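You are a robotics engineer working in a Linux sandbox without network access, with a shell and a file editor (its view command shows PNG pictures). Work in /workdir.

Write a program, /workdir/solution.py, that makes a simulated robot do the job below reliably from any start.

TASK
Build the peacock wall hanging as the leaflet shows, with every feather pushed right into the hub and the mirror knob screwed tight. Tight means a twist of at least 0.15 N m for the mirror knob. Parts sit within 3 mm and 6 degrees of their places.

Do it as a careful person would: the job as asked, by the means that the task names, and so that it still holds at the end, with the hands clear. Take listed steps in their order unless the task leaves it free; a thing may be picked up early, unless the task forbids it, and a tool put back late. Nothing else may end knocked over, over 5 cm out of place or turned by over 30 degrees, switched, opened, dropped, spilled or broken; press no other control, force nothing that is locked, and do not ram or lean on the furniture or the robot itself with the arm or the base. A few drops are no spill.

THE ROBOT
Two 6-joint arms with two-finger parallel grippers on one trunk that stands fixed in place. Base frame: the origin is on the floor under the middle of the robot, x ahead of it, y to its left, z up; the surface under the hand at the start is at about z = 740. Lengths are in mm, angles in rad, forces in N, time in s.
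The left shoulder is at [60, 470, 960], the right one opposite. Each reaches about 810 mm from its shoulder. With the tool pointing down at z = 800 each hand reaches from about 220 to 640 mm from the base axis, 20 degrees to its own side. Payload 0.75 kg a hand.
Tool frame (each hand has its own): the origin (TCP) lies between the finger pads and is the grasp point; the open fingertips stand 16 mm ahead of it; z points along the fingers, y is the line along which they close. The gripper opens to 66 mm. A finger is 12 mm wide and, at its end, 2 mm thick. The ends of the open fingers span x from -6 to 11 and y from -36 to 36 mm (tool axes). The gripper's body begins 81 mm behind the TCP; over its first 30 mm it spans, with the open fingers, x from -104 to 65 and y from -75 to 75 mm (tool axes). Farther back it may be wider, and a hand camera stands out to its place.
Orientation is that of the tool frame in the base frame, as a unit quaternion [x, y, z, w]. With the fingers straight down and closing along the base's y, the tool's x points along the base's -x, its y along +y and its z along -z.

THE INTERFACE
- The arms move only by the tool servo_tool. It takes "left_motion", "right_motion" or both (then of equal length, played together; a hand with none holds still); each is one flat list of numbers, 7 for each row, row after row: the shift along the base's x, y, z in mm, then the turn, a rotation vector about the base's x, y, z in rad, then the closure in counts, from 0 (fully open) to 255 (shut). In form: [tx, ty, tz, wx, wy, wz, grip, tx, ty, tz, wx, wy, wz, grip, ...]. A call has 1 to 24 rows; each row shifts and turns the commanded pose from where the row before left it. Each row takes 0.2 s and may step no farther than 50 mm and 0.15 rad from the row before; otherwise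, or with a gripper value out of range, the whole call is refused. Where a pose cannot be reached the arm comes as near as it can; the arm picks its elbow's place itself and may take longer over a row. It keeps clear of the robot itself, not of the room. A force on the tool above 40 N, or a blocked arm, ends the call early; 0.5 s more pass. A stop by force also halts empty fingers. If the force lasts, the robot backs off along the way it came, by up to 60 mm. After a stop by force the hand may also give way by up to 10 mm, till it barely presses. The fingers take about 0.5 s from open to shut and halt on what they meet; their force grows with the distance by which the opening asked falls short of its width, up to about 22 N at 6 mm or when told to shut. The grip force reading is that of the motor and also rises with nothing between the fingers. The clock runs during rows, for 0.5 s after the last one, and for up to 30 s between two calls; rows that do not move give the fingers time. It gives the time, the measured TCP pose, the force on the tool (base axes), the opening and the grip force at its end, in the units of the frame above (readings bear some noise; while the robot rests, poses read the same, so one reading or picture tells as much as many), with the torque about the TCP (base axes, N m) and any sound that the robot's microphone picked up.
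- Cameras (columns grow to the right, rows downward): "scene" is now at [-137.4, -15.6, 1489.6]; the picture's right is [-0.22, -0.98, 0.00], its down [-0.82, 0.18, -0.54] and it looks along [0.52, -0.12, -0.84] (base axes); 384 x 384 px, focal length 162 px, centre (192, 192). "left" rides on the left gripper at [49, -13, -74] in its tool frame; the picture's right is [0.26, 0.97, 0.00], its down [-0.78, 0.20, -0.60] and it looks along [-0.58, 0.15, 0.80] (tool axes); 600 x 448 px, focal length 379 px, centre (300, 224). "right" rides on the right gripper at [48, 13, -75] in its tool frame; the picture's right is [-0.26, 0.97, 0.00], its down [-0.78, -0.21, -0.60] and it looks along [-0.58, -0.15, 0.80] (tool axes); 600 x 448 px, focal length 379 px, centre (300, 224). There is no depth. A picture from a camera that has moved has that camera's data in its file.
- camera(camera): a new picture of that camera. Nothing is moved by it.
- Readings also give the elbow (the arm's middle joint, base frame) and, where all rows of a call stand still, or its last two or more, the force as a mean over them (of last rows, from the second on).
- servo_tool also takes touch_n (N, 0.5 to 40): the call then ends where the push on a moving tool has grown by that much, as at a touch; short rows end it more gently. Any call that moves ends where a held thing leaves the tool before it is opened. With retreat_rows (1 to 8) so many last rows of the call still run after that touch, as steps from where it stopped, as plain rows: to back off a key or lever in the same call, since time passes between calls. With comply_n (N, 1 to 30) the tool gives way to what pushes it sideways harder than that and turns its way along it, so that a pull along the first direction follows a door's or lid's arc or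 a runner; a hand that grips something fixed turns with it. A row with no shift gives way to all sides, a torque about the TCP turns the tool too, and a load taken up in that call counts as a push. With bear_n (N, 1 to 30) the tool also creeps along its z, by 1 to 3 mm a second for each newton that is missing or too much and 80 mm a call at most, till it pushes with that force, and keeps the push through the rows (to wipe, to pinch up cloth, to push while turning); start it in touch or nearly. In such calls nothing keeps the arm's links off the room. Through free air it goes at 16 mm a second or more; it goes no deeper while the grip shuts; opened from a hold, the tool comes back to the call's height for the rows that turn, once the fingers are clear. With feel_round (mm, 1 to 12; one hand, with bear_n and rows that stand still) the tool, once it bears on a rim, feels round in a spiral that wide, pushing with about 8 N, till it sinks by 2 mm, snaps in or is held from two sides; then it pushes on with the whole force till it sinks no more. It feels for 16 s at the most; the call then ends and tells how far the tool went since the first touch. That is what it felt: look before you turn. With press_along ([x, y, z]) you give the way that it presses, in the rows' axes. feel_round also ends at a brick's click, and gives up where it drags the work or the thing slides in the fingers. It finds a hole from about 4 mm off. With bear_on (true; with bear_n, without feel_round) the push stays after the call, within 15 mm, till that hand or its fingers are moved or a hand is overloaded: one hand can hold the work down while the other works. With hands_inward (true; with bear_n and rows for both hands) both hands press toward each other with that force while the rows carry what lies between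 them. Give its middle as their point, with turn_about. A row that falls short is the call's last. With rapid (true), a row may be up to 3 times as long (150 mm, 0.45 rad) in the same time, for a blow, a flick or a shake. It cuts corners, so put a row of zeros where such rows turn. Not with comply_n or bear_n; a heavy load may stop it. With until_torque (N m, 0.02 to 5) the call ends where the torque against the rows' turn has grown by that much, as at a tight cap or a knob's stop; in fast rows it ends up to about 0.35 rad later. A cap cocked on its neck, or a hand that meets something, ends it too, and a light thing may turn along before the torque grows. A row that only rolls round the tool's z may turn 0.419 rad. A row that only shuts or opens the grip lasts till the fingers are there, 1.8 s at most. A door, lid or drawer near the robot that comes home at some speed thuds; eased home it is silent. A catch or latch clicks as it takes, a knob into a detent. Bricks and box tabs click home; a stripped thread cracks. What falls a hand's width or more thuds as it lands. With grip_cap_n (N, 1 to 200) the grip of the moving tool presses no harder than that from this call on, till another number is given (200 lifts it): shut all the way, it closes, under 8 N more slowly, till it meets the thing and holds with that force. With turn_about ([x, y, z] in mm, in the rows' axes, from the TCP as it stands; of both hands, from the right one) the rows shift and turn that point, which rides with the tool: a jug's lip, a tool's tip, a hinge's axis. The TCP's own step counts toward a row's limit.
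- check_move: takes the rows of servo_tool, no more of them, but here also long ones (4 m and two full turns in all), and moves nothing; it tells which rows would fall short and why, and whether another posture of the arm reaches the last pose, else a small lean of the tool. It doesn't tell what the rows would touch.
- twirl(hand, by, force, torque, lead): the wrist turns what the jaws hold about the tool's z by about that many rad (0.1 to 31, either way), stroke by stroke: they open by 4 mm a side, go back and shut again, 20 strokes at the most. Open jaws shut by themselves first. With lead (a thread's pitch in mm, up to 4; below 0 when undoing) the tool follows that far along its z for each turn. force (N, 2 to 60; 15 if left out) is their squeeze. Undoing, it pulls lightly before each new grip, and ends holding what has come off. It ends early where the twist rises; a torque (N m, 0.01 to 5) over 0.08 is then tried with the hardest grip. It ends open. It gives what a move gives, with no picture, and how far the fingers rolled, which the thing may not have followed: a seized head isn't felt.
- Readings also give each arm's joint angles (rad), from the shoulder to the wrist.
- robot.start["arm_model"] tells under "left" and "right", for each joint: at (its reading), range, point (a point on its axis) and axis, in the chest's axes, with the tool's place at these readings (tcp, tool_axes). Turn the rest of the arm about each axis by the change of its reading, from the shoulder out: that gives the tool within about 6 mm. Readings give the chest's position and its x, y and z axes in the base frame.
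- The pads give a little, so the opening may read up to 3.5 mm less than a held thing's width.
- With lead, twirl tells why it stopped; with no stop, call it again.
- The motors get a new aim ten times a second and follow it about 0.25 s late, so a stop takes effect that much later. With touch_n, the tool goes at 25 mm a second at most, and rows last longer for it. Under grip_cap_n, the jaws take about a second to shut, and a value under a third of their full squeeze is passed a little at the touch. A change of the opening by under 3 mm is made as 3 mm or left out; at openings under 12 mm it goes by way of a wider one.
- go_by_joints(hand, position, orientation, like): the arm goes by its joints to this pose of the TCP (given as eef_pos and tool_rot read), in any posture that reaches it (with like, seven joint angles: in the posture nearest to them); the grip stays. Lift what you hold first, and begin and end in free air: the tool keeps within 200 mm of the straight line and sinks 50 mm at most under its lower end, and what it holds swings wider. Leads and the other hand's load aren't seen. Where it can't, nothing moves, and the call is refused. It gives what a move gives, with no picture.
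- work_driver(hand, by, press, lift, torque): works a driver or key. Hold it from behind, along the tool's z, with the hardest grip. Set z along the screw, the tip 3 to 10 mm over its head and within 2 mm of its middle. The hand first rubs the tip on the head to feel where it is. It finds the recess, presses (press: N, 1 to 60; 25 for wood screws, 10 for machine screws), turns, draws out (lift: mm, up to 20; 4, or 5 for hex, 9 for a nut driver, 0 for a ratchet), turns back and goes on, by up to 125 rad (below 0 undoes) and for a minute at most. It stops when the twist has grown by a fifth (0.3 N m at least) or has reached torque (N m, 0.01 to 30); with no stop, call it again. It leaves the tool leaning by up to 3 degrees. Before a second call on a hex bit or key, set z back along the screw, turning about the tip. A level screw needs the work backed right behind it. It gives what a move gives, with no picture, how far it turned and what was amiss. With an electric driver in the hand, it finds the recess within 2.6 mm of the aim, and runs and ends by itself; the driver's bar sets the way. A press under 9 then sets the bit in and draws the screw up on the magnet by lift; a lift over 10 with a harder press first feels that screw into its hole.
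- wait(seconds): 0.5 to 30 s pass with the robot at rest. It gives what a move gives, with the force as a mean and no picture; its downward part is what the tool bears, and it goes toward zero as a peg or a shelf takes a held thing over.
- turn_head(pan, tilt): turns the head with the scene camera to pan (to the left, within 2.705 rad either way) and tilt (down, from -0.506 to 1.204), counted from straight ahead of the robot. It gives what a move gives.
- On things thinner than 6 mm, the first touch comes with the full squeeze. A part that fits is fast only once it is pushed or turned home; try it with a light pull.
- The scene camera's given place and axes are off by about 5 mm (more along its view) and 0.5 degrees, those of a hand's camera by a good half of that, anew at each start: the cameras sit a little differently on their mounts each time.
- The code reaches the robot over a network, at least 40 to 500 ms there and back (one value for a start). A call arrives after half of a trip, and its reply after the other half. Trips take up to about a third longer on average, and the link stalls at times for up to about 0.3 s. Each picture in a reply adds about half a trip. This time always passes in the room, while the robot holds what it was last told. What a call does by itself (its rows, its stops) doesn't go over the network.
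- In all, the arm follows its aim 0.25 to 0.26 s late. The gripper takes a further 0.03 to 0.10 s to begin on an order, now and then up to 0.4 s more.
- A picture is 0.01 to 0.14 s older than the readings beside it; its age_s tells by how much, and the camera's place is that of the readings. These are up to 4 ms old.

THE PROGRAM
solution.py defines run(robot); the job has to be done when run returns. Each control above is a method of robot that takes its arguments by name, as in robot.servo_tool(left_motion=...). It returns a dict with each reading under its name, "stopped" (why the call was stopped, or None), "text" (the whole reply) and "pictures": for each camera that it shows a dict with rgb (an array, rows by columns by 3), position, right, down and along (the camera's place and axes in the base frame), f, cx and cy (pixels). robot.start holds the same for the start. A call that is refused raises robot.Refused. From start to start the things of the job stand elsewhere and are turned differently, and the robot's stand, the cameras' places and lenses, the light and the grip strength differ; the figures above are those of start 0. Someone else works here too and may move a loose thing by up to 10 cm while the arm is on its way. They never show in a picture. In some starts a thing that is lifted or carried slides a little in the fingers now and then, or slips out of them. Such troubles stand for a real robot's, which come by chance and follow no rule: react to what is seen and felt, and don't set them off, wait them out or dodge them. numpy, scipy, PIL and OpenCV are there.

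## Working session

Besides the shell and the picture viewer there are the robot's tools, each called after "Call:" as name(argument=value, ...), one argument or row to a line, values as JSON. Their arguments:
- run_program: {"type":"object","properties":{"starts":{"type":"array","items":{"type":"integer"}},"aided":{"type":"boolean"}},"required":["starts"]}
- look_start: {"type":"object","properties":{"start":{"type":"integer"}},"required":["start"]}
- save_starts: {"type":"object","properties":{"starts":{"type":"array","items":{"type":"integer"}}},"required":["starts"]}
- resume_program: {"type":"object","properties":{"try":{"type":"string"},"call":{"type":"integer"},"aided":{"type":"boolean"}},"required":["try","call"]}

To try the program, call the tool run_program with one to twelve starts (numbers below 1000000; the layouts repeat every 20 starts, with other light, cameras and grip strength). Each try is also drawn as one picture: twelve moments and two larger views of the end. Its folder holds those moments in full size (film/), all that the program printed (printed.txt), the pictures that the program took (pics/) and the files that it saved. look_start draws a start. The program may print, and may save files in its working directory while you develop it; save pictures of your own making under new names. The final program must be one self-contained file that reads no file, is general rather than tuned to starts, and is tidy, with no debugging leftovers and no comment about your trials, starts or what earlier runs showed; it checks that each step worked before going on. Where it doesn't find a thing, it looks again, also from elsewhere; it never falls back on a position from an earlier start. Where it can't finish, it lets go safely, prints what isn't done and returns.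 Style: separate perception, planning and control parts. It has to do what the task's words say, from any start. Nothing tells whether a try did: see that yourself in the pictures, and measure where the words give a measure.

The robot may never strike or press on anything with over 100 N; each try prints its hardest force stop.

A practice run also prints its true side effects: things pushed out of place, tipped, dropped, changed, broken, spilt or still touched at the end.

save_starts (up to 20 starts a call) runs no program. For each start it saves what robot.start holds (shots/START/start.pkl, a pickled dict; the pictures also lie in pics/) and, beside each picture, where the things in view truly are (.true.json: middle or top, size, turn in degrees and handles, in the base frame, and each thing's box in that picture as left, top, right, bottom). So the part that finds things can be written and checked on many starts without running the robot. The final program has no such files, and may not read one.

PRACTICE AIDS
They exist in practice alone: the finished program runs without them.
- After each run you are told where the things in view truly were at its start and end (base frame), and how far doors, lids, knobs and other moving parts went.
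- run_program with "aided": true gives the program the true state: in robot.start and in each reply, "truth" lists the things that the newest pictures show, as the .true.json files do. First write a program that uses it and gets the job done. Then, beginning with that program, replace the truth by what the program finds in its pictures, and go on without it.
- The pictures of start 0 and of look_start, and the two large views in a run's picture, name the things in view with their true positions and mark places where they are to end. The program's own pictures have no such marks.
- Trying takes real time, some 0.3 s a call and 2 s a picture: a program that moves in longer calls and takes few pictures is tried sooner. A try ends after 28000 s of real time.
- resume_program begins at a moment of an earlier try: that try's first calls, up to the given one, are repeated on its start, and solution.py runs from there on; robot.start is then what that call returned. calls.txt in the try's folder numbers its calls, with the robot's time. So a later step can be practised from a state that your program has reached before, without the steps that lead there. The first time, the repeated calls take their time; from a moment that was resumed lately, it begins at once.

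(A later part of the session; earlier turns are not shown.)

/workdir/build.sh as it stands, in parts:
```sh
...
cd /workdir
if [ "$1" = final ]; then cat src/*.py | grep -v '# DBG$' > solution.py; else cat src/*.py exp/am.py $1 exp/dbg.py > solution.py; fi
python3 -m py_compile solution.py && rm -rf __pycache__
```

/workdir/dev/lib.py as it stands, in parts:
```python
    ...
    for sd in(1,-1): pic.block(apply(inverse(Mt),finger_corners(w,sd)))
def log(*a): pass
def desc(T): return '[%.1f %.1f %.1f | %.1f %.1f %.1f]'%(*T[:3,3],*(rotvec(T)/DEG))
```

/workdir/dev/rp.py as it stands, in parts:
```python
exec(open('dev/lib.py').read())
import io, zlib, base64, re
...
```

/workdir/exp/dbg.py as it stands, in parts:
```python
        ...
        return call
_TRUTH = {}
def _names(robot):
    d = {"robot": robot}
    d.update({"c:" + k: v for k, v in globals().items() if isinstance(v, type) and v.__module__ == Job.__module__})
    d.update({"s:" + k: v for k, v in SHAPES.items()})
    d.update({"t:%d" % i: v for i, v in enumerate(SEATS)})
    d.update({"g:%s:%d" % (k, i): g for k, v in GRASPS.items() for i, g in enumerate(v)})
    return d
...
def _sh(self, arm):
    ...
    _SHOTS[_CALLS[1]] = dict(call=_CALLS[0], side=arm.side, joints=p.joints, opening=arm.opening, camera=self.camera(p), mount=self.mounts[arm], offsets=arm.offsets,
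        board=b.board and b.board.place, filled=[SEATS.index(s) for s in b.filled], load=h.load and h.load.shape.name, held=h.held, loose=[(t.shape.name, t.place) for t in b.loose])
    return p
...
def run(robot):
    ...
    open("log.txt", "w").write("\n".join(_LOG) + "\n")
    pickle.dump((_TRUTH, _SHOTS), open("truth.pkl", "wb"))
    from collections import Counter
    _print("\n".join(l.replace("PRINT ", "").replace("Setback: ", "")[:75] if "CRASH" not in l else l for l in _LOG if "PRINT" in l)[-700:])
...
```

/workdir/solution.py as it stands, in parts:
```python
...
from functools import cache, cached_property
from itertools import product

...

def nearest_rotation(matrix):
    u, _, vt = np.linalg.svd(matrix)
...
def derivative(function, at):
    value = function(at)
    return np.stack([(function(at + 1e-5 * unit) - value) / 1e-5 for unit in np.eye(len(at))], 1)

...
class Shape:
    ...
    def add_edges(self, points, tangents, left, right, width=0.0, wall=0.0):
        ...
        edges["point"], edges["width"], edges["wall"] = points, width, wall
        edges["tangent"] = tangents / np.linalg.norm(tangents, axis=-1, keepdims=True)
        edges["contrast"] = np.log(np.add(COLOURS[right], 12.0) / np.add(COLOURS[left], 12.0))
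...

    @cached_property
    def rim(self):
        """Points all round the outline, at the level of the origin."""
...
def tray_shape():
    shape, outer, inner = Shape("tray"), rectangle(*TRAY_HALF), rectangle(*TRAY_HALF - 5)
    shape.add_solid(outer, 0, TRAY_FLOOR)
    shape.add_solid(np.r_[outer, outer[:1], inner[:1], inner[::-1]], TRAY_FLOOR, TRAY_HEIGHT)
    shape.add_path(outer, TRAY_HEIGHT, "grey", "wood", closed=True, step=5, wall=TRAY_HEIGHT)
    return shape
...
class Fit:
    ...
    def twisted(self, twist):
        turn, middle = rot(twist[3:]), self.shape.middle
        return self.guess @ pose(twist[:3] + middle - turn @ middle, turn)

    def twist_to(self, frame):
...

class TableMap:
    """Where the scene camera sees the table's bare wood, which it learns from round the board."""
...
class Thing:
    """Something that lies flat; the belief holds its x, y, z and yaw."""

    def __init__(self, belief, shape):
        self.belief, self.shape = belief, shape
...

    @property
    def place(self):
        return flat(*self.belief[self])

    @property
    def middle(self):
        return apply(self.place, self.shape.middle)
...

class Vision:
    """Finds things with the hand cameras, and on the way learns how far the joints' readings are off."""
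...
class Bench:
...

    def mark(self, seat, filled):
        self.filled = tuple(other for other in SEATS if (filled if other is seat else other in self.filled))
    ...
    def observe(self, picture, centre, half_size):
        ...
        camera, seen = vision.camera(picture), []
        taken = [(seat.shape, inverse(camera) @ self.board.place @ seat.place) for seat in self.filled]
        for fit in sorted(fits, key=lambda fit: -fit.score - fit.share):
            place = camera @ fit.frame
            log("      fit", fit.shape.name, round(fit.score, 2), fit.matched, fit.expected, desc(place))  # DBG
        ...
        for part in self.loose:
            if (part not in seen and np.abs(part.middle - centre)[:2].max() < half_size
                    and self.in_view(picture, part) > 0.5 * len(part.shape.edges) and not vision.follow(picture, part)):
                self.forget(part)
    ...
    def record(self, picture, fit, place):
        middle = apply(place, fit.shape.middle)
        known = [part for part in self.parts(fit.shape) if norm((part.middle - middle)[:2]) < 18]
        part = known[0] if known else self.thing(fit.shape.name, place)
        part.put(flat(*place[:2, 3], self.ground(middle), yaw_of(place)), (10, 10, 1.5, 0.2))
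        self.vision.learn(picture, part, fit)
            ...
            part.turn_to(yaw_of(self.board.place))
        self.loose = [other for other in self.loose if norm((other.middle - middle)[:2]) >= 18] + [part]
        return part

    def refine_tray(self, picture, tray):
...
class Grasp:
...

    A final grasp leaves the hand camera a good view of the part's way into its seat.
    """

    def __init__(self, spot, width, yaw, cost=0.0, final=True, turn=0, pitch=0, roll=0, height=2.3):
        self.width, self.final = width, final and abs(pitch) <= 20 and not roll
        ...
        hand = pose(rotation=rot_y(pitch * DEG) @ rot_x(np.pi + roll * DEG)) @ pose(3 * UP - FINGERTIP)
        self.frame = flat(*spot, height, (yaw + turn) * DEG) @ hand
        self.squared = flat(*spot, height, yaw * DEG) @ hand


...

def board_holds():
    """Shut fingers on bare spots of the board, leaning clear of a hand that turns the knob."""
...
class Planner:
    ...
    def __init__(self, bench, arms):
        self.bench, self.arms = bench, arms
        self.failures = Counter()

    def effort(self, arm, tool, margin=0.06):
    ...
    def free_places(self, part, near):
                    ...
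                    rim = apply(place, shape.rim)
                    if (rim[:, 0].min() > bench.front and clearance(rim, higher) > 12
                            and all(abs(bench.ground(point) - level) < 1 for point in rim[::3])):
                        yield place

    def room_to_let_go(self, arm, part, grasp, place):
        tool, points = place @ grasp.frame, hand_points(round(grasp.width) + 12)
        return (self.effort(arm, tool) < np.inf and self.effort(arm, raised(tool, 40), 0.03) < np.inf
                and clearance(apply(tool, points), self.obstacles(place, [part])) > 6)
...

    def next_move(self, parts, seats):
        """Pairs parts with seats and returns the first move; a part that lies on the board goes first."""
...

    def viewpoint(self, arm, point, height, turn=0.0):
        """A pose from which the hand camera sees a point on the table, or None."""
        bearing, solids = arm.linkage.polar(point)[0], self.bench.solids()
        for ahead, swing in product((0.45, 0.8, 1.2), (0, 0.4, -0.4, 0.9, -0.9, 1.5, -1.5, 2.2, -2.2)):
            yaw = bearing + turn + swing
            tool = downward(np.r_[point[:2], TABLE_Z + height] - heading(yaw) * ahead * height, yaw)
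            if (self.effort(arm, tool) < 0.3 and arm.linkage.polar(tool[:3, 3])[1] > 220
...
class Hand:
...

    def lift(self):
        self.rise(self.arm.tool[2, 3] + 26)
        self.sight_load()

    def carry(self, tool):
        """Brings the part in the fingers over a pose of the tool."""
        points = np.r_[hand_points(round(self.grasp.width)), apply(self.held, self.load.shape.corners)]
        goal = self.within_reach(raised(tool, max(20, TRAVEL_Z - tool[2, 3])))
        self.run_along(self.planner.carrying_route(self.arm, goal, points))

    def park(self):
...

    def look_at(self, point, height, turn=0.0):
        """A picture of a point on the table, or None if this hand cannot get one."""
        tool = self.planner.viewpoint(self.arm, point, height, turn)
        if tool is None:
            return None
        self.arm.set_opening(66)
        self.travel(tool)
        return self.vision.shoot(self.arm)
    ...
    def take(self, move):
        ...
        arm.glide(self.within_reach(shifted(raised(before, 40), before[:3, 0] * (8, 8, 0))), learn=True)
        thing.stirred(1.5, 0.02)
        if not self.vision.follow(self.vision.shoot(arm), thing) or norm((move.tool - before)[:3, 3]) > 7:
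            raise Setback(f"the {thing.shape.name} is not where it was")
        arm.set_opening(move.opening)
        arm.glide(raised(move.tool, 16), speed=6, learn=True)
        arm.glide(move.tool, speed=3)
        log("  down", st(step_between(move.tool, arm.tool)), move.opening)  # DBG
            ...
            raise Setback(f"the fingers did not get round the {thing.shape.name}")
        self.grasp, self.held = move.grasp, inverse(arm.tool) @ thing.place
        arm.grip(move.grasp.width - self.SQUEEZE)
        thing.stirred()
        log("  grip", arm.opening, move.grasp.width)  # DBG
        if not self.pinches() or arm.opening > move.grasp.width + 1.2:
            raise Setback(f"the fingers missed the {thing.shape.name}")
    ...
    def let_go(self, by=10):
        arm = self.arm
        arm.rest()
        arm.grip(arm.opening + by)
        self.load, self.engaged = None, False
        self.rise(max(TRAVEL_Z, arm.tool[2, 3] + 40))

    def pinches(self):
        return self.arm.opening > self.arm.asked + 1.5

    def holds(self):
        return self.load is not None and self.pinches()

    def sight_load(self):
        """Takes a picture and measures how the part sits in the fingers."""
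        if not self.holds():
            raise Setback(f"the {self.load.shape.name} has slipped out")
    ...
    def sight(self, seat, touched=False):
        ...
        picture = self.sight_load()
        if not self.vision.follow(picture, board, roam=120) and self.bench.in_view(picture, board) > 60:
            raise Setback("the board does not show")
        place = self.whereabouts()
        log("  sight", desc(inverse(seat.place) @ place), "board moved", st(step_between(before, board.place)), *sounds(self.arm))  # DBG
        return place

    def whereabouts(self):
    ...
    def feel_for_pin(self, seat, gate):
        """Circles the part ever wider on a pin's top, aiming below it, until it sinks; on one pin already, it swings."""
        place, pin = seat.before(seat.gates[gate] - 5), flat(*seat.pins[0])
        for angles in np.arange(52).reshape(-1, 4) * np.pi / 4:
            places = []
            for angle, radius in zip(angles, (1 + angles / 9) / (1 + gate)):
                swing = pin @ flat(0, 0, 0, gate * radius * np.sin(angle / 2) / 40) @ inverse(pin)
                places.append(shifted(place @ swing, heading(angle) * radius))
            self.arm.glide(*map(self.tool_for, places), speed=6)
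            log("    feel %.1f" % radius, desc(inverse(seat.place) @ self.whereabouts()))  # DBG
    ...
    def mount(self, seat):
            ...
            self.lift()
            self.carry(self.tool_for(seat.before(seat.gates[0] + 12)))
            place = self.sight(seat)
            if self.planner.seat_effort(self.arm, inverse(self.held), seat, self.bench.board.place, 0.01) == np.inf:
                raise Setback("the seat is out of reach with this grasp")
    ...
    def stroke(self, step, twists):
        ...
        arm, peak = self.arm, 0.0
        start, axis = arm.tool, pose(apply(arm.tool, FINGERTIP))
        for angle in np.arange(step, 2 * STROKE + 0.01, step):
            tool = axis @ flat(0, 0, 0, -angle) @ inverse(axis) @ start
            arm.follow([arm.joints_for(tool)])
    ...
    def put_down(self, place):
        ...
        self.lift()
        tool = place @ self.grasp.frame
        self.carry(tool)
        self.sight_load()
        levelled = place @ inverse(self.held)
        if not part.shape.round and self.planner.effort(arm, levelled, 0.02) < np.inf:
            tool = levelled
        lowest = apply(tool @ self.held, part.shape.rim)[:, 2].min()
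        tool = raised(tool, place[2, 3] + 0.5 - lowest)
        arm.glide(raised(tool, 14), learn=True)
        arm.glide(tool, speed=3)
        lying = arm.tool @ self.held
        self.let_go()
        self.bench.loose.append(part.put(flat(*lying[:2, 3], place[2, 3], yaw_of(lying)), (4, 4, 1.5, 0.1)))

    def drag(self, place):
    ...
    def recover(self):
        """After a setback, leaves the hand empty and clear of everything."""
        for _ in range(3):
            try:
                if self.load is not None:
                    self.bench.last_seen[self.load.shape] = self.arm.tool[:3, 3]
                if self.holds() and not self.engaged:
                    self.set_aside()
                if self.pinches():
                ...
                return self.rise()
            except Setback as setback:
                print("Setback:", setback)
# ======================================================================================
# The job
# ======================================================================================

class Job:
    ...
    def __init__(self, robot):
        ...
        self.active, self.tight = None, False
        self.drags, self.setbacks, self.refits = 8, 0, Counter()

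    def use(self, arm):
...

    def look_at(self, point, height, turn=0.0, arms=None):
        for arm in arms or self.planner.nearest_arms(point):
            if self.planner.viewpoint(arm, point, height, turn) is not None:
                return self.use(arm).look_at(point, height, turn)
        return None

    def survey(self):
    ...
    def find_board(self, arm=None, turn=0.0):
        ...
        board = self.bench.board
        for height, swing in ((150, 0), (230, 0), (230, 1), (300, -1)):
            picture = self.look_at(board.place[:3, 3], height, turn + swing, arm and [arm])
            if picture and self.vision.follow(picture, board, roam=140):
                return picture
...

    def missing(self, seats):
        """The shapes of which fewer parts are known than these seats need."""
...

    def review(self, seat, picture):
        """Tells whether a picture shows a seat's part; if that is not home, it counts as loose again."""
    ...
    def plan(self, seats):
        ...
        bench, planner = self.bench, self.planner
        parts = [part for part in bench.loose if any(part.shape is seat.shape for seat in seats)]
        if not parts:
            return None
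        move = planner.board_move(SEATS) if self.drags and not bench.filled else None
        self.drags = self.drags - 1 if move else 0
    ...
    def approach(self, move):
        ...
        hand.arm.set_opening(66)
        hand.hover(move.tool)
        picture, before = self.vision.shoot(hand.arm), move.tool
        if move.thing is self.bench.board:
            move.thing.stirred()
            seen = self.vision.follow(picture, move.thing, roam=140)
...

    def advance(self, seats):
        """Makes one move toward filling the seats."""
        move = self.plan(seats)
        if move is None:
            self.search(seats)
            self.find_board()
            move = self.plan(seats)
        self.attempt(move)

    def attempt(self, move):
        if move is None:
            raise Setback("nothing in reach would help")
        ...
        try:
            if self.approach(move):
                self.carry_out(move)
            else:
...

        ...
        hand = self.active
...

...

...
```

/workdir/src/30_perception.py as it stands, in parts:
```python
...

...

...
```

View /workdir/v/m.png

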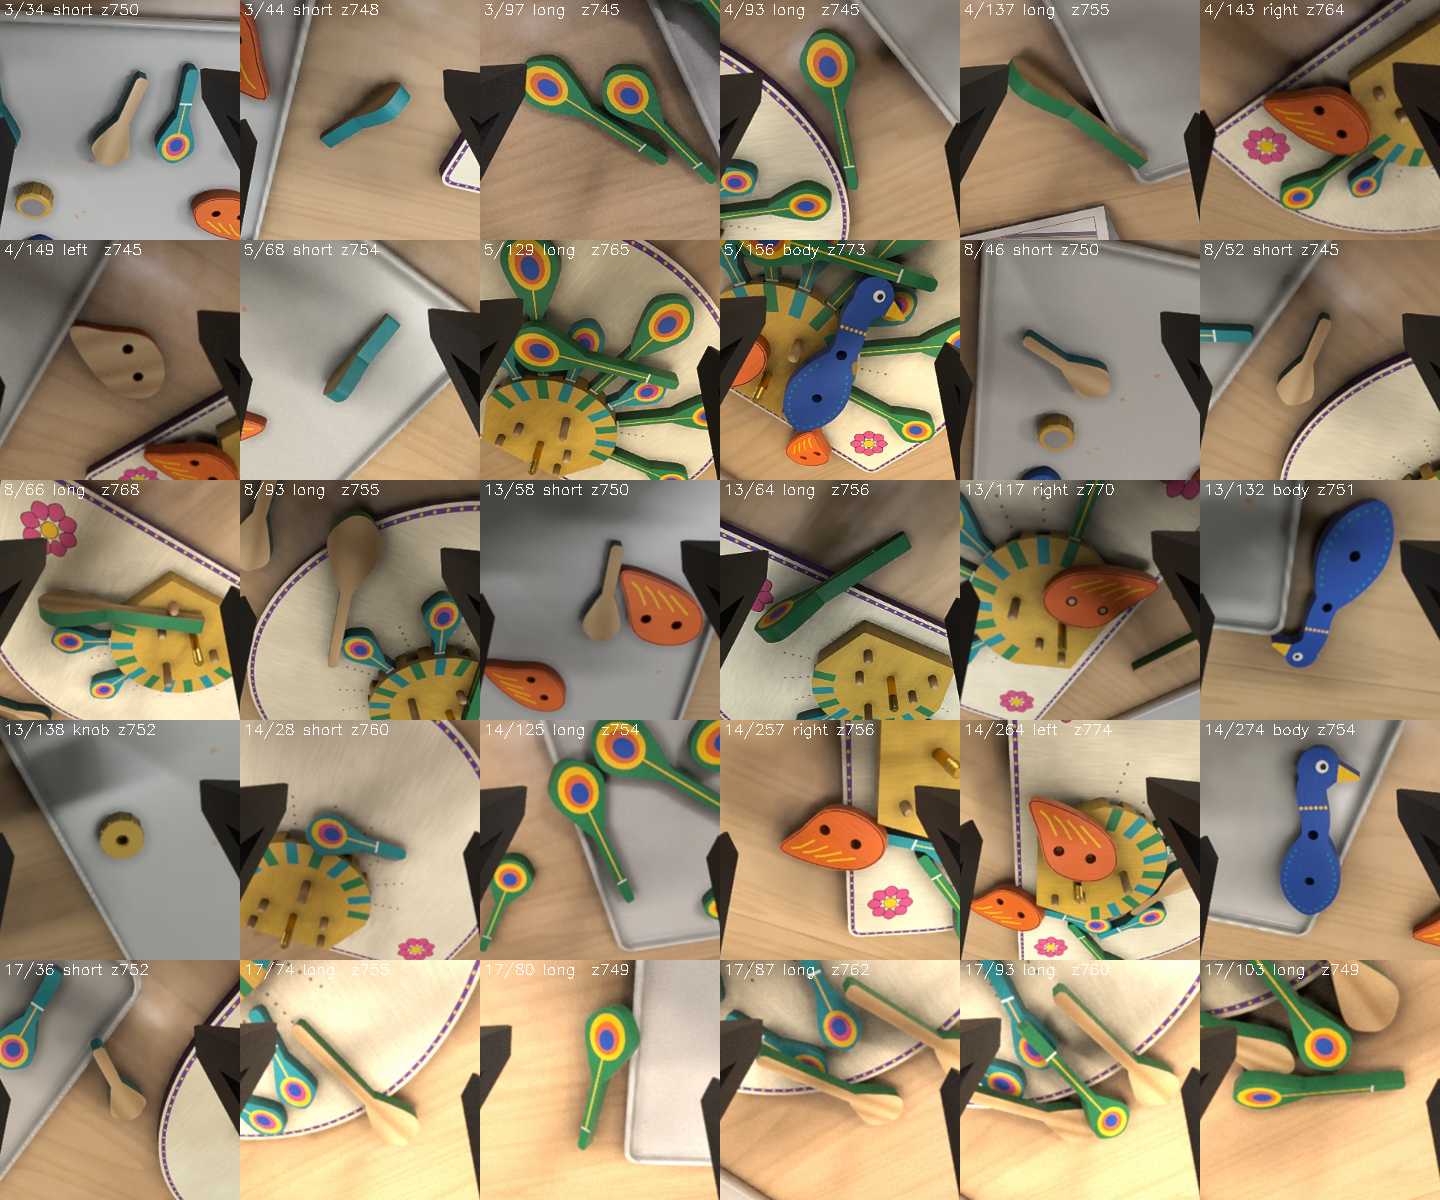

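```bash
cd /workdir && cp -r src /tmp/src_031 && cat > /tmp/e.py <<'EOF'
exec(open('dev/ed.py').read())
# ---------------- geometry / models
sub(G,'''def nearest_rotation(matrix):''','''def unit(vector):
    return vector / np.linalg.norm(vector, axis=-1, keepdims=True)


def swing(a, b):
    """The least rotation that takes direction a to direction b."""
    axis = np.cross(a, b)
    return rot(axis / (norm(axis) + 1e-12) * np.arctan2(norm(axis), a @ b))


def turning_about(point, rotation):
    return pose(point - rotation @ point, rotation)


def nearest_rotation(matrix):''')
sub(G,'''1e-5 * unit) - value) / 1e-5 for unit in np.eye(len(at))], 1)''','''step) - value) / 1e-5 for step in 1e-5 * np.eye(len(at))], 1)''')
sub(M,'''tangents / np.linalg.norm(tangents, axis=-1, keepdims=True)''','''unit(tangents)''')
sub(M,'''    @cached_property
    def rim(self):''','''    @property
    def centre(self):
        return self.middle * (1, 1, 0.5)

    @cached_property
    def rim(self):''')
sub(M,'''    shape.add_solid(outer, 0, TRAY_FLOOR)
''','''    shape.add_solid(outer, 0, TRAY_FLOOR)
    shape.add_patch(outer, TRAY_HEIGHT, "grey")
''')
# ---------------- perception
sub(P,'''        turn, middle = rot(twist[3:]), self.shape.middle
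        return self.guess @ pose(twist[:3] + middle - turn @ middle, turn)
''','''        return self.guess @ pose(twist[:3]) @ turning_about(self.shape.middle, rot(twist[3:]))
''')
between(P,'class Clues:','class TableMap:','''class Clues:
    """For each colour, how much more each pixel looks like it than like what is known to be there."""
    SHRINK = 2

    def __init__(self, picture, camera, grounds, known):
        """grounds and known list shapes with their poses; the first patch of a ground hides the table."""
        self.picture, self.camera = picture, camera
        size = np.array(picture.blocked.shape[::-1]) // self.SHRINK
        seen, unlike = tint(cv2.resize(picture.rgb, size, interpolation=cv2.INTER_AREA)), {}
        for colour, rgb in COLOURS.items():
            wanted = tint(rgb)
            depth = np.clip(np.tensordot(wanted, seen, 1) / (wanted @ wanted + 1e-6), 0.7, 1.3)
            unlike[colour] = np.linalg.norm(seen - depth * wanted[:, None, None], axis=0)
        usual = np.min([unlike[colour] for colour in ("wood", "cream", "grey")], 0)
        for shape, place in grounds:
            colour, outline = shape.patches[0]
            usual = np.where(self.region(apply(place, outline), cv2.erode, 15), unlike[colour], usual)
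        for shape, place in known:
            for (colour, outline), below in product(shape.patches, (0, 5, 10)):
                region = self.region(apply(place, outline) - UP * below, cv2.dilate, 7)
                np.minimum(usual, unlike[colour], out=usual, where=region)
        gains = np.clip(np.minimum(usual, 0.5) - np.array(list(unlike.values())), -0.25, 0.25) * 4
        gains[:, picture.blocked[::self.SHRINK, ::self.SHRINK] > 0] = 0
        self.gains = np.pad(np.float32([cv2.blur(gain, (3, 3)) for gain in gains]), ((0, 0), (1, 1), (1, 1)))

    def region(self, outline, reshape, by):
        """The pixels within an outline on the table."""
        mask = np.zeros(self.picture.blocked[::self.SHRINK, ::self.SHRINK].shape, np.uint8)
        points = apply(inverse(self.camera), outline)
        if points[:, 2].max() > 20:
            points[:, 2] = np.maximum(points[:, 2], 20)
            cv2.fillPoly(mask, [np.int32(self.picture.project(points) / self.SHRINK)], 1)
        return reshape(mask, np.ones((by, by), np.uint8)) > 0

    def gain(self, points, colours):
        """At points in the camera's frame, from -1 to 1, and 0 where nothing shows."""
        pixels = np.clip(self.picture.project(points) / self.SHRINK + 1, 0, np.array(self.gains.shape[:0:-1]) - 1)
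        return self.gains[(colours, *np.moveaxis(pixels.astype(int), -1, 0)[::-1])]

    def trace(self, shape, points):
        """How much of a part's colour there is at points over the table."""
        return np.maximum(self.gain(apply(inverse(self.camera), points), list(COLOURS).index(shape.colour)), 0)

    def support(self, shape, places):
        """For each of many poses of a part, the area in square mm that it would explain."""
        points, areas, colours = shape.skin
        frames = inverse(self.camera) @ places
        turns = frames[:, :3, :3].transpose(0, 2, 1)
        rays = points @ turns + frames[:, None, :3, 3]
        facing = np.maximum(-np.einsum("npk,npk->np", areas @ turns, rays), 0)
        distance = np.median(rays[:, 0, 2])
        return (facing * distance ** 2 / np.maximum(rays[..., 2], 40) ** 3 * self.gain(rays, colours)).sum(1)


def find_tumbled(views, shape, spots):
    """The pose of a part, lying any way up near some spots, that explains the most of several views; and how much."""
    random, count, brood = np.random.default_rng(0), 6000, 480

    def poses(turns, centres):
        places = np.tile(np.eye(4), (len(centres), 1, 1))
        places[:, :3, :3], places[:, :3, 3] = turns.as_matrix(), centres - turns.apply(shape.centre)
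        places[:, 2, 3] = np.maximum(places[:, 2, 3], TABLE_Z - 1 - (places[:, 2, :3] @ shape.corners.T).min(1))
        return places

    def jiggled(places, size):
        noise = random.normal(size=(len(places), 6)) * size * random.uniform(0.1, 1, (len(places), 1)) ** 2
        turns = Rotation.from_rotvec(noise[:, 3:] / 25) * Rotation.from_matrix(places[:, :3, :3])
        return poses(turns, places[:, :3, :3] @ shape.centre + places[:, :3, 3] + noise[:, :3])

    def support(places):
        return np.mean([view.support(shape, places) for view in views], 0)

    spins, yaws = random.uniform(-np.pi, np.pi, (2, count))
    slender = np.ptp(shape.outline[:, 0]) > 2 * np.ptp(shape.outline[:, 1])
    turns = Rotation.from_euler("zxz", np.c_[spins * (not slender), np.arange(count) % 4 * np.pi / 2, yaws])
    walls = random.choice(shape.rim, count) - shape.centre * (1, 1, 0)
    places = poses(turns, random.choice(spots, count) - turns.apply(walls))
    scores = support(places)
    places = places[np.concatenate([np.argsort(-scores[side::4])[:12] * 4 + side for side in range(4)])]
    for size, keep in zip(np.geomspace(10, 1.5, 40), np.geomspace(48, 3, 40).astype(int)):
        tries = np.r_[places, jiggled(np.tile(places, (brood // len(places), 1, 1)), size)]
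        scores = support(tries).reshape(-1, len(places))
        best = scores.argmax(0) * len(places) + np.arange(len(places))
        places = tries[best[np.argsort(-scores.max(0))[:keep]]]
    return places[0], scores.max()


''')
sub(P,'''    """Something that lies flat; the belief holds its x, y, z and yaw."""
''','''    """Something that lies flat; the belief holds its x, y, z and yaw."""
    tumbled = False
''')
sub(P,'''class Vision:''','''class Tumbled:
    """A part that lies tilted, on its edge or face down."""
    tumbled = True

    def __init__(self, shape, place):
        self.shape, self.place, self.middle = shape, place, apply(place, shape.centre)
        corners = apply(place, shape.corners)
        self.hull = Prism(cv2.convexHull(np.float32(corners[:, :2]))[:, 0], corners[:, 2].min(), corners[:, 2].max())

    def stirred(self):
        """Its pose is measured anew once it has been touched."""

    def solids(self, _place):
        return [(self.hull, np.eye(4))]


class Vision:''')
sub(P,'''        taken = [(seat.shape, inverse(camera) @ self.board.place @ seat.place) for seat in self.filled]
''','''        taken = [(seat.shape, inverse(camera) @ self.board.place @ seat.place) for seat in self.filled]
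        taken += [(part.shape, inverse(camera) @ part.place) for part in self.loose if part.tumbled]
''')
sub(P,'''            if (part not in seen and np.abs(part.middle - centre)[:2].max() < half_size
''','''            if (part not in seen and not part.tumbled and np.abs(part.middle - centre)[:2].max() < half_size
''')
sub(P,'''        known = [part for part in self.parts(fit.shape) if norm((part.middle - middle)[:2]) < 18]
        part = known[0] if known else self.thing(fit.shape.name, place)
''','''        there = [part for part in self.loose if not part.tumbled and norm((part.middle - middle)[:2]) < 18]
        part = next((part for part in there if part.shape is fit.shape), None) or self.thing(fit.shape.name, place)
''')
sub(P,'''        self.loose = [other for other in self.loose if norm((other.middle - middle)[:2]) >= 18] + [part]
        return part
''','''        self.loose = [other for other in self.loose if other not in there] + [part]
        return part

    def clues(self, picture):
        """What a picture shows beyond the things that are known; seated feathers have some play."""
        grounds = [(thing.shape, thing.place) for thing in (*self.trays, self.board)]
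        known = [(thing.shape, thing.place) for thing in (self.board, *self.loose)]
        known += [(seat.shape, self.board.place @ seat.place @ flat(0, 0, 0, turn * DEG))
                  for seat, turn in product(self.filled, (-4, 4)) if seat.slides]
        return Clues(picture, self.vision.camera(picture), grounds, known)

    def traces(self, views, shape, centre, half_size, heights):
        """The spots round a point where views show most of a part's colour, and the area of that in square mm."""
        ticks = np.arange(-half_size, half_size + 1, 3.0)
        grid = np.stack(np.meshgrid(ticks + centre[0], ticks + centre[1], np.add(heights, TABLE_Z)), -1).reshape(-1, 3)
        x, y, _ = apply(inverse(self.leaflet.place), grid).T
        grid = grid[(grid[:, 0] > STAND_FRONT) & ((x < -5) | (np.abs(y) > LEAFLET_HALF_WIDTH + x))]
        amounts = np.mean([view.trace(shape, grid) for view in views], 0)
        best = np.argsort(-amounts)[:40 * len(heights)]
        return grid[best], 9 * amounts[best].sum() / len(heights)

    def make_out(self, views, shape, centre, doubtful):
        """Finds a part near a point however it lies. If it has proved doubtful, it never counts as flat."""
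        spots, _ = self.traces(views, shape, centre, 105, (5, 11, 17, 23, 30))
        if not len(spots):
            return
        place, area = find_tumbled(views, shape, spots)
        log("  EXAMINED", shape.name, "area %.0f" % area, "tilt %.0f" % (np.arccos(place[2, 2]) / DEG), desc(place), np.ptp(apply(place, shape.rim)[:, 2]).round(), apply(place, shape.corners)[:, 2].min().round())  # DBG
        _FOUND.append((_CALLS[1], len(views), shape.name, centre, place, area))  # DBG
        if area > 80:
            part, rim = Tumbled(shape, place), apply(place, shape.rim)
            level = self.ground(part.middle)
            if not doubtful and place[2, 2] > 0.98 and np.abs(rim[:, 2] - level).max() < 4.5 and self.is_even(rim):
                part = self.thing(shape.name, flat(*place[:2, 3], level, yaw_of(place)), (4, 4, 1.5, 0.1))
            self.loose.append(part)
''')
sub(P,'''    def mark(self, seat, filled):''','''    def is_even(self, points):
        return np.ptp([self.ground(point) for point in points]) < 1

    def mark(self, seat, filled):''')
# ---------------- planning
sub(L,'''    A final grasp leaves the hand camera a good view of the part's way into its seat.
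    """
''','''    A final grasp leaves the hand camera a good view of the part's way into its seat.
    """
    way = UP
''')
sub(L,'''        self.frame = flat(*spot, height, (yaw + turn) * DEG) @ hand
        self.squared = flat(*spot, height, yaw * DEG) @ hand
''','''        self.frame = self.release = flat(*spot, height, (yaw + turn) * DEG) @ hand
        self.squared = flat(*spot, height, yaw * DEG) @ hand


class Pinch:
    """A way to hold a tumbled part, coming from way, and to let go of it so that it ends face up.

    The part lines up with the fingers as they shut. release is the tool's pose in the frame of the part at rest.
    """
    final = False
    UPS = np.array([rot_y(pitch * DEG) @ rot_x(roll * DEG) @ -UP
                    for pitch, roll in product(range(-84, 85, 4), range(-54, 55, 6))])

    def __init__(self, part, tool, site, width, way):
        self.width, self.frame, self.way = width, inverse(part.place) @ tool, way @ part.place[:3, :3]
        point, across = site
        line = self.frame[:3, 1] * np.sign(self.frame[:3, 1] @ across)
        self.squared = turning_about(point, swing(line, across)) @ self.frame
        self.release, self.cost = self.best_release(part.shape)
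        self.cost += norm(line - across) * 4

    def best_release(self, shape):
        """Weighs how far the part is past its balance against how far it has to drop for the hand to keep clear."""
        ups = np.r_[[UP], self.UPS @ self.squared[:3, :3].T]
        hand = hand_points(round(self.width) + 10)
        lowest = (ups @ apply(self.squared, hand).T - np.where(hand[:, 2] < -60, 12, 2)).min(1)
        heights = ups @ shape.corners.T
        pivots, drops = shape.corners[heights.argmin(1)], np.maximum(heights.min(1) - lowest, 0)
        tilts, span = np.arccos(np.clip(ups[:, 2], -1, 1)), np.linalg.norm((shape.centre - pivots)[:, :2], axis=1)
        beyond = np.pi / 2 - tilts - np.arctan2(shape.centre[2], span)
        leans = np.arccos(np.clip(-ups @ self.squared[:3, 2], -1, 1))
        costs = np.maximum(25 * DEG - beyond, 0) / (8 * DEG) + tilts + drops / 8 + leans ** 2
        best = costs.argmin()
        tilted = turning_about(pivots[best] * (1, 1, 0), swing(ups[best], UP))
        height = drops[best] + 1 - apply(tilted, shape.corners)[:, 2].min()
        return raised(tilted, height) @ self.squared, costs[best]
''')
sub(L,'''def board_holds():''','''@cache
def pinch_sites(shape):
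    """Where a part can be pinched: the point, the direction across it, and its width there."""
    sites = [(shape.centre + heading(yaw) * 0.3, heading(yaw), 2 * KNOB_RADIUS)
             for yaw in np.arange(0, np.pi, 10 * DEG) if shape.round]
    for grasp in GRASPS[shape.name]:
        if grasp.frame[2, 2] < -0.9999 and np.allclose(grasp.frame, grasp.squared) and not shape.round:
            site = np.r_[apply(grasp.frame, FINGERTIP)[:2], shape.centre[2]], grasp.frame[:3, 1], grasp.width
            if all(norm(site[0] - other[0]) > 0.5 for other in sites):
                sites.append(site)
    return sites + [(point, UP, shape.middle[2]) for point, _, width in sites[:1 if shape.round else None]]


def board_holds():''')
sub(L,'''                    if (rim[:, 0].min() > bench.front and clearance(rim, higher) > 12
                            and all(abs(bench.ground(point) - level) < 1 for point in rim[::3])):
''','''                    if rim[:, 0].min() > bench.front and clearance(rim, higher) > 12 and bench.is_even([spot, *rim[::3]]):
''')
sub(L,'''        tool, points = place @ grasp.frame, hand_points(round(grasp.width) + 12)
''','''        tool, points = place @ grasp.release, hand_points(round(grasp.width) + 12)
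''')
sub(L,'''    def next_move(self, parts, seats):''','''    def pinches(self, part):
        """The ways in which a tumbled part can be taken: the pinch, the opening and the fingers' room."""
        solids, skin = self.bench.solids([part]), apply(part.place, part.shape.skin[0])
        for (point, across, width), levelling, side in product(pinch_sites(part.shape), (1, 0.4), (1, -1)):
            line = part.place[:3, :3] @ across * side
            if abs(line[2]) > 0.72 or levelling < 1 and abs(line[2]) < 0.1:
                continue
            line = unit(line * (1, 1, levelling))
            way = unit(UP - line * line[2])
            for pitch in (0, 15, -15, 30, -30, 40, -40, 46, -46):
                axes = rot(line * pitch * DEG) @ np.c_[np.cross(way, line), line, -way]
                for depth in (3.5, 1.5, -0.5):
                    tool = pose(apply(part.place, point) - way * depth, axes) @ pose(-FINGERTIP)
                    opening, room = self.room_to_pinch(tool, round(width), solids, skin)
                    if room > -1.5:
                        pinch = Pinch(part, tool, (point, across), width, way)
                        pinch.cost += (pitch / 40) ** 2 + (3.5 - depth) / 4 + (max(0.0, 6 - room) / 2.5) ** 2
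                        pinch.cost += norm(point - part.shape.centre) / 60 + (width < 10)
                        yield pinch, opening
                        break

    @staticmethod
    def room_to_pinch(tool, width, solids, skin):
        """The opening that leaves the fingers the most room beside a tumbled part and other things, and that room."""
        x, y, z = apply(inverse(tool), skin).T
        between = (z < FINGERTIP[2] + 1) & (np.abs(x - FINGERTIP[0]) < 7 + 0.3 * (FINGERTIP[2] - z))
        half, rooms = np.abs(y[between]).max(initial=width / 2), {}
        for opening in (min(66, width + more) for more in (18, 12, 7)):
            points = apply(tool, hand_points(opening))
            if (points[:, 2] - np.where(hand_points(opening)[:, 2] < -60, 5, 1.5)).min() > TABLE_Z and z.min() > -65:
                rooms[opening] = min(opening / 2 - half, clearance(points, solids))
        return max(rooms.items(), key=lambda item: item[1], default=(0, -np.inf))

    def righting_move(self, part):
        """The best way to bring a tumbled part face up to a free place, or None."""
        bench, picks = self.bench, []
        for (pinch, opening), arm in product(self.pinches(part), self.arms):
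            tool = part.place @ pinch.frame
            cost = pinch.cost + self.effort(arm, tool) + self.effort(arm, raised(tool, 40), 0.03)
            cost += sum(norm(apply(tool, FINGERTIP) - spot) < 8 for spot in self.misses)
            if cost < np.inf:
                picks.append(Move(cost, arm, part, pinch, opening))
        places = (place for place in self.free_places(part, part.middle)
                  if not bench.board.covers(apply(place, part.shape.middle))
                  and apply(place, part.shape.rim)[:, 0].min() > bench.front + 25)
        places = list(islice(places, 600))
        log("  righting", len(picks), len(places), sorted(round(pick.cost, 1) for pick in picks)[:3])  # DBG
        for move in sorted(picks, key=lambda pick: pick.cost)[:40]:
            for place in places:
                tool = place @ move.grasp.release
                if (self.room_to_let_go(move.arm, part, move.grasp, place) and self.effort(move.arm, tool) < 0.3
                        and clearance(apply(tool, hand_points(66)), self.obstacles(place, [part]), 6) > 18):
                    move.place = place
                    return move
        return None

    def next_move(self, parts, seats):''')
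sub(L,'''        self.failures = Counter()
''','''        self.failures, self.misses = Counter(), []
''')
sub(L,'''    def viewpoint(self, arm, point, height, turn=0.0):
        """A pose from which the hand camera sees a point on the table, or None."""
        bearing, solids = arm.linkage.polar(point)[0], self.bench.solids()
        for ahead, swing in product((0.45, 0.8, 1.2), (0, 0.4, -0.4, 0.9, -0.9, 1.5, -1.5, 2.2, -2.2)):
            yaw = bearing + turn + swing
''','''    def viewpoint(self, arm, point, height, turn=0.0, slantwise=False):
        """A pose from which the hand camera sees a point on the table, or None."""
        bearing, solids = arm.linkage.polar(point)[0], self.bench.solids()
        options = list(product((0.45, 0.8, 1.2), (0, 0.4, -0.4, 0.9, -0.9, 1.5, -1.5, 2.2, -2.2)))
        for ahead, more in sorted(options, key=lambda option: slantwise * (abs(option[1]) - 1.5 * option[0])):
            yaw = bearing + turn + more
''')
sub(G,'from itertools import product','from itertools import islice, product')
# ---------------- control
sub(C,'''    def lift(self):
        self.rise(self.arm.tool[2, 3] + 26)
        self.sight_load()
''','''    def lift(self):
        """A feather whose stem is in the hub is drawn out first."""
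        place = self.whereabouts()
        depth = HUB_RADIUS - norm(place[:2, 3])
        if "feather" in self.load.shape.name and depth > 0 and place[1, 3] > 0 and place[2, 3] < 6:
            self.arm.glide(self.tool_for(place @ flat(depth + 5, 0)), speed=3)
        self.rise(self.arm.tool[2, 3] + 26)
        if not self.load.tumbled:
            self.sight_load()
''')
sub(C,'''    def look_at(self, point, height, turn=0.0):
        """A picture of a point on the table, or None if this hand cannot get one."""
        tool = self.planner.viewpoint(self.arm, point, height, turn)
        if tool is None:
            return None
        self.arm.set_opening(66)
''','''    def look_from(self, tool):
        self.arm.set_opening(66)
''')
sub(C,'''        thing.stirred(1.5, 0.02)
        if not self.vision.follow(self.vision.shoot(arm), thing) or norm((move.tool - before)[:3, 3]) > 7:
            raise Setback(f"the {thing.shape.name} is not where it was")
        arm.set_opening(move.opening)
        arm.glide(raised(move.tool, 16), speed=6, learn=True)
''','''        if not thing.tumbled:
            thing.stirred(1.5, 0.02)
            if not self.vision.follow(self.vision.shoot(arm), thing) or norm((move.tool - before)[:3, 3]) > 7:
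                raise Setback(f"the {thing.shape.name} is not where it was")
        arm.set_opening(move.opening)
        way = thing.place[:3, :3] @ move.grasp.way
        arm.glide(shifted(move.tool, way * (16 + 10 * thing.tumbled)), speed=6, learn=True)
''')
sub(C,'''        self.grasp, self.held = move.grasp, inverse(arm.tool) @ thing.place
''','''        self.grasp = move.grasp
        self.held = inverse(move.grasp.squared) if thing.tumbled else inverse(arm.tool) @ thing.place
''')
sub(C,'''arm.opening > move.grasp.width + 1.2:''','''arm.opening > move.grasp.width + 1.2 + 4 * thing.tumbled:''')
sub(C,'''        arm.rest()
        arm.grip(arm.opening + by)
        self.load, self.engaged = None, False
        self.rise(max(TRAVEL_Z, arm.tool[2, 3] + 40))
''','''        arm.rest()
        arm.grip(arm.opening + by)
        part = self.unload()
        if part and part.tumbled:
            arm.glide(self.within_reach(arm.tool @ pose(-25 * UP)), speed=4)
        self.rise(max(TRAVEL_Z, arm.tool[2, 3] + 40))

    def unload(self):
        """Notes where the part has left the fingers, and returns it."""
        part, self.load, self.engaged = self.load, None, False
        if part:
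            self.bench.last_seen[part.shape] = apply(self.arm.tool @ self.held, part.shape.centre)
        return part
''')
sub(C,'''        if not self.vision.follow(picture, board, roam=120) and self.bench.in_view(picture, board) > 60:
            raise Setback("the board does not show")
''','''        if not self.vision.follow(picture, board, roam=120) and self.bench.in_view(picture, board) > 60:
            if not self.engaged:
                self.rise(TRAVEL_Z + 60)
            if not self.vision.follow(self.sight_load(), board, roam=140):
                raise Setback("the board does not show")
''')
sub(C,'''            self.carry(self.tool_for(seat.before(seat.gates[0] + 12)))
            place = self.sight(seat)
''','''            for _ in range(3):
                self.carry(self.tool_for(seat.before(seat.gates[0] + 12)))
                place = self.sight(seat)
                if norm((place - seat.before(seat.gates[0] + 12))[:2, 3]) < 15:
                    break
''')
sub(C,'''            for angle, radius in zip(angles, (1 + angles / 9) / (1 + gate)):
                swing = pin @ flat(0, 0, 0, gate * radius * np.sin(angle / 2) / 40) @ inverse(pin)
                places.append(shifted(place @ swing, heading(angle) * radius))
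''','''            for angle, radius in zip(angles, (1 + angles / 9) / (1 + gate)):
                turn = turning_about(pin, rot_z(gate * radius * np.sin(angle / 2) / 40))
                places.append(shifted(place @ turn, heading(angle) * radius))
''')
sub(C,'''flat(*seat.pins[0])
''','''np.r_[seat.pins[0], 0]
''')
sub(C,'''        start, axis = arm.tool, pose(apply(arm.tool, FINGERTIP))
''','''        start = arm.tool
''')
sub(C,'''axis @ flat(0, 0, 0, -angle) @ inverse(axis) @ start''','''turning_about(apply(start, FINGERTIP), rot_z(-angle)) @ start''')
sub(C,'''        tool = place @ self.grasp.frame
        self.carry(tool)
        self.sight_load()
        levelled = place @ inverse(self.held)
        if not part.shape.round and self.planner.effort(arm, levelled, 0.02) < np.inf:
            tool = levelled
        lowest = apply(tool @ self.held, part.shape.rim)[:, 2].min()
        tool = raised(tool, place[2, 3] + 0.5 - lowest)
        arm.glide(raised(tool, 14), learn=True)
        arm.glide(tool, speed=3)
        lying = arm.tool @ self.held
        self.let_go()
        self.bench.loose.append(part.put(flat(*lying[:2, 3], place[2, 3], yaw_of(lying)), (4, 4, 1.5, 0.1)))
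''','''        tool = place @ self.grasp.release
        self.carry(tool)
        if not part.tumbled:
            self.sight_load()
            levelled = place @ inverse(self.held)
            if not part.shape.round and self.planner.effort(arm, levelled, 0.02) < np.inf:
                tool = levelled
            tool = raised(tool, place[2, 3] + 0.5 - apply(tool @ self.held, part.shape.rim)[:, 2].min())
        arm.glide(raised(tool, 14), learn=True)
        arm.glide(tool, speed=3)
        lying = arm.tool @ self.held
        log("  release", desc(lying), st(step_between(tool, arm.tool)))  # DBG
        self.let_go(66 if part.tumbled and abs(self.held[1, 2]) < 0.5 else 10)
        if not part.tumbled:
            self.bench.loose.append(part.put(flat(*lying[:2, 3], place[2, 3], yaw_of(lying)), (4, 4, 1.5, 0.1)))
''')
sub(C,'''                if self.load is not None:
                    self.bench.last_seen[self.load.shape] = self.arm.tool[:3, 3]
''','')
sub(C,'''                self.load, self.engaged = None, False
                return self.rise()
''','''                self.unload()
                return self.rise()
''')
# ---------------- job
sub(J,'''        self.drags, self.setbacks, self.refits = 8, 0, Counter()
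''','''        self.drags, self.setbacks, self.searches = 8, 0, 0
        self.refits, self.fumbles, self.unfound = Counter(), Counter(), Counter()
''')
sub(J,'''    def look_at(self, point, height, turn=0.0, arms=None):
        for arm in arms or self.planner.nearest_arms(point):
            if self.planner.viewpoint(arm, point, height, turn) is not None:
                return self.use(arm).look_at(point, height, turn)
        return None
''','''    def look_at(self, point, height, turn=0.0, arms=None, slantwise=False):
        """A picture of a point on the table, or None if no hand can get one."""
        for arm in arms or self.planner.nearest_arms(point):
            tool = self.planner.viewpoint(arm, point, height, turn, slantwise)
            if tool is not None:
                return self.use(arm).look_from(tool)
        return None
''')
between(J,'    def missing(self, seats):','    def review(self','''    def missing(self):
        """How many parts of each shape the open seats need beyond those that are known."""
        return Counter(seat.shape for seat in self.open_seats()) - Counter(part.shape for part in self.bench.loose)

    def scan(self, point, height=210, turn=0.0):
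        picture = self.look_at(point, height, turn)
        if picture:
            self.bench.observe(picture, point, 190)
        return picture

    def examine(self, shape, point):
        """Looks at a point slantwise from three sides, for a part that may lie any way up."""
        views = []
        for turn in (0.0, 2.0, -2.0):
            picture = self.look_at(point, 95, turn + 0.3 * np.sin(self.searches), slantwise=True)
            if picture:
                views.append(self.bench.clues(picture))
        if views:
            self.bench.make_out(views, shape, point, doubtful=self.fumbles[shape] > 1)

    def search(self):
        """Looks for the missing parts where they were last, and from there outward over the table."""
        bench = self.bench
        self.searches += 1
        for shape in self.missing():
            if shape in bench.last_seen:
                self.examine(shape, bench.last_seen[shape])
        for height, turn in ((210, 0.0), (170, 1.2 * (-1) ** self.searches)):
            points = [np.array(point) for point in product((300, 490, 680), range(-600, 601, 200), [TABLE_Z])]
            while points and self.missing():
                shape = next(iter(self.missing()))
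                hint = np.mean([part.middle for part in bench.parts(shape)] or [bench.board.middle], 0)
                points.sort(key=lambda point: norm((point - bench.last_seen.get(shape, hint))[:2]))
                point = points.pop(0)
                picture = self.scan(point, height, turn)
                if picture and shape in self.missing() and (turn or shape in bench.last_seen):
                    spots, area = bench.traces([bench.clues(picture)], shape, point, 130, (10,))
                    log("    traces", shape.name, round(area), spots[:1].round())  # DBG
                    if area > 90:
                        self.examine(shape, np.median(spots, 0))
        self.unfound = self.missing()

''')
sub(J,'''        parts = [part for part in bench.loose if any(part.shape is seat.shape for seat in seats)]
        if not parts:
            return None
''','''        for part in bench.loose:
            if part.tumbled and (move := planner.righting_move(part)):
                return move
        parts = [part for part in bench.loose if not part.tumbled and any(part.shape is seat.shape for seat in seats)]
        if not parts:
            return None
''')
sub(J,'''        hand.hover(move.tool)
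''','''        hand.hover(move.tool)
        if move.thing.tumbled:
            return move
''')
between(J,'    def advance(self, seats):','    def fill(self','''    def advance(self, seats):
        """Makes one move toward filling the seats, once every part is accounted for."""
        if self.missing() - self.unfound:
            self.search()
        self.unfound &= self.missing()
        move = self.plan(seats)
        if move is None:
            self.find_board()
            for part in self.bench.loose:
                if part.tumbled or any(part.shape is seat.shape for seat in seats):
                    self.distrust(part)
            self.search()
            move = self.plan(seats)
        self.attempt(move)

    def distrust(self, part):
        """The part will be looked for anew."""
        self.fumbles[part.shape] += 1
        self.bench.forget(part)

    def attempt(self, move):
        if move is None:
            raise Setback("nothing in reach would help")
        log("MOVE", move.arm.side, move.thing.shape.name, desc(move.thing.place), gd(move.grasp), "cost %.1f" % move.cost, "seat %d" % SEATS.index(move.seat) if move.seat else desc(move.place), "TUMBLED" * move.thing.tumbled)  # DBG
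        try:
            if self.approach(move):
                self.carry_out(move)
                self.fumbles[move.thing.shape] = 0
            else:
                self.planner.failures[move.thing, move.arm, move.grasp] += 0.3
                log("RETRY approach")  # DBG
        except Setback as setback:
            print("Setback:", setback)
            self.planner.failures[move.thing, move.arm, move.grasp] += 1.5
            self.take_stock(move)

    def take_stock(self, move):
        """After a move has failed, empties the hand and finds out what has become of the thing."""
        at_seat, left_lying = self.active.engaged, move.thing in self.bench.loose
        self.active.recover()
        if at_seat:
            self.confirm(move.seat)
        elif left_lying:
            self.planner.misses += [apply(move.tool, FINGERTIP)] * move.thing.tumbled
            self.distrust(move.thing)

''')
sub(J,'''        for _ in range(10 + 5 * len(step)):''','''        for _ in range(14 + 5 * len(step)):''')
sub(J,'''        self.persist(self.search, SEATS)
''','''        self.persist(self.search)
''')
sub(J,'''            except Setback as setback:
                self.setbacks += 1
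                if self.setbacks > self.SETBACKS:
                    raise
''','''            except Exception as setback:
                if not isinstance(setback, Setback): log("PRINT CRASH", _trace())  # DBG
                self.setbacks += 1
                if self.setbacks > self.SETBACKS:
                    raise Setback(setback) from setback
''')
sub(J,'''        for height, swing in ((150, 0), (230, 0), (230, 1), (300, -1)):
            picture = self.look_at(board.place[:3, 3], height, turn + swing, arm and [arm])
''','''        for height, more in ((150, 0), (230, 0), (230, 1), (300, -1)):
            picture = self.look_at(board.place[:3, 3], height, turn + more, arm and [arm])
''')
sub('exp/dbg.py','''_TRUTH = {}
''','''_TRUTH = {}
_FOUND = []
def _trace():
    import traceback; return "\\n".join(l for l in traceback.format_exc().split("\\n") if "^^" not in l)[-330:]
''')
sub('exp/dbg.py','''    pickle.dump((_TRUTH, _SHOTS), open("truth.pkl", "wb"))
''','''    pickle.dump((_TRUTH, _SHOTS), open("truth.pkl", "wb")); pickle.dump(_FOUND, open("found.pkl", "wb"))
''')
sub('exp/dbg.py','''loose=[(t.shape.name, t.place) for t in b.loose])''','''loose=[(t.shape.name, t.place) for t in b.loose], trays=[t.place for t in b.trays], leaflet=b.leaflet and b.leaflet.place)''')
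sub('dev/lib.py','def log(*a): pass','_FOUND=[]; _CALLS=[0,0]\ndef log(*a): pass')
EOF
python3 /tmp/e.py && ./build.sh && python3 -m pyflakes solution.py 2>&1 | head; grep -n "swing\|unit" src/*.py | grep -v "def " | cut -c1-150 | head -30
```

```text
python3.13: No module named pyflakes
src/20_models.py:118:        edges["tangent"] = unit(tangents)
src/40_planning.py:44:        self.squared = turning_about(point, swing(line, across)) @ self.frame
src/40_planning.py:60:        tilted = turning_about(pivots[best] * (1, 1, 0), swing(ups[best], UP))
src/40_planning.py:318:            line = unit(line * (1, 1, levelling))
src/40_planning.py:319:            way = unit(UP - line * line[2])
src/50_control.py:119:            raise Setback("the wrist would have to swing round")
src/50_control.py:325:        """Circles the part ever wider on a pin's top, aiming below it, until it sinks; on one pin already, it swings."""
```

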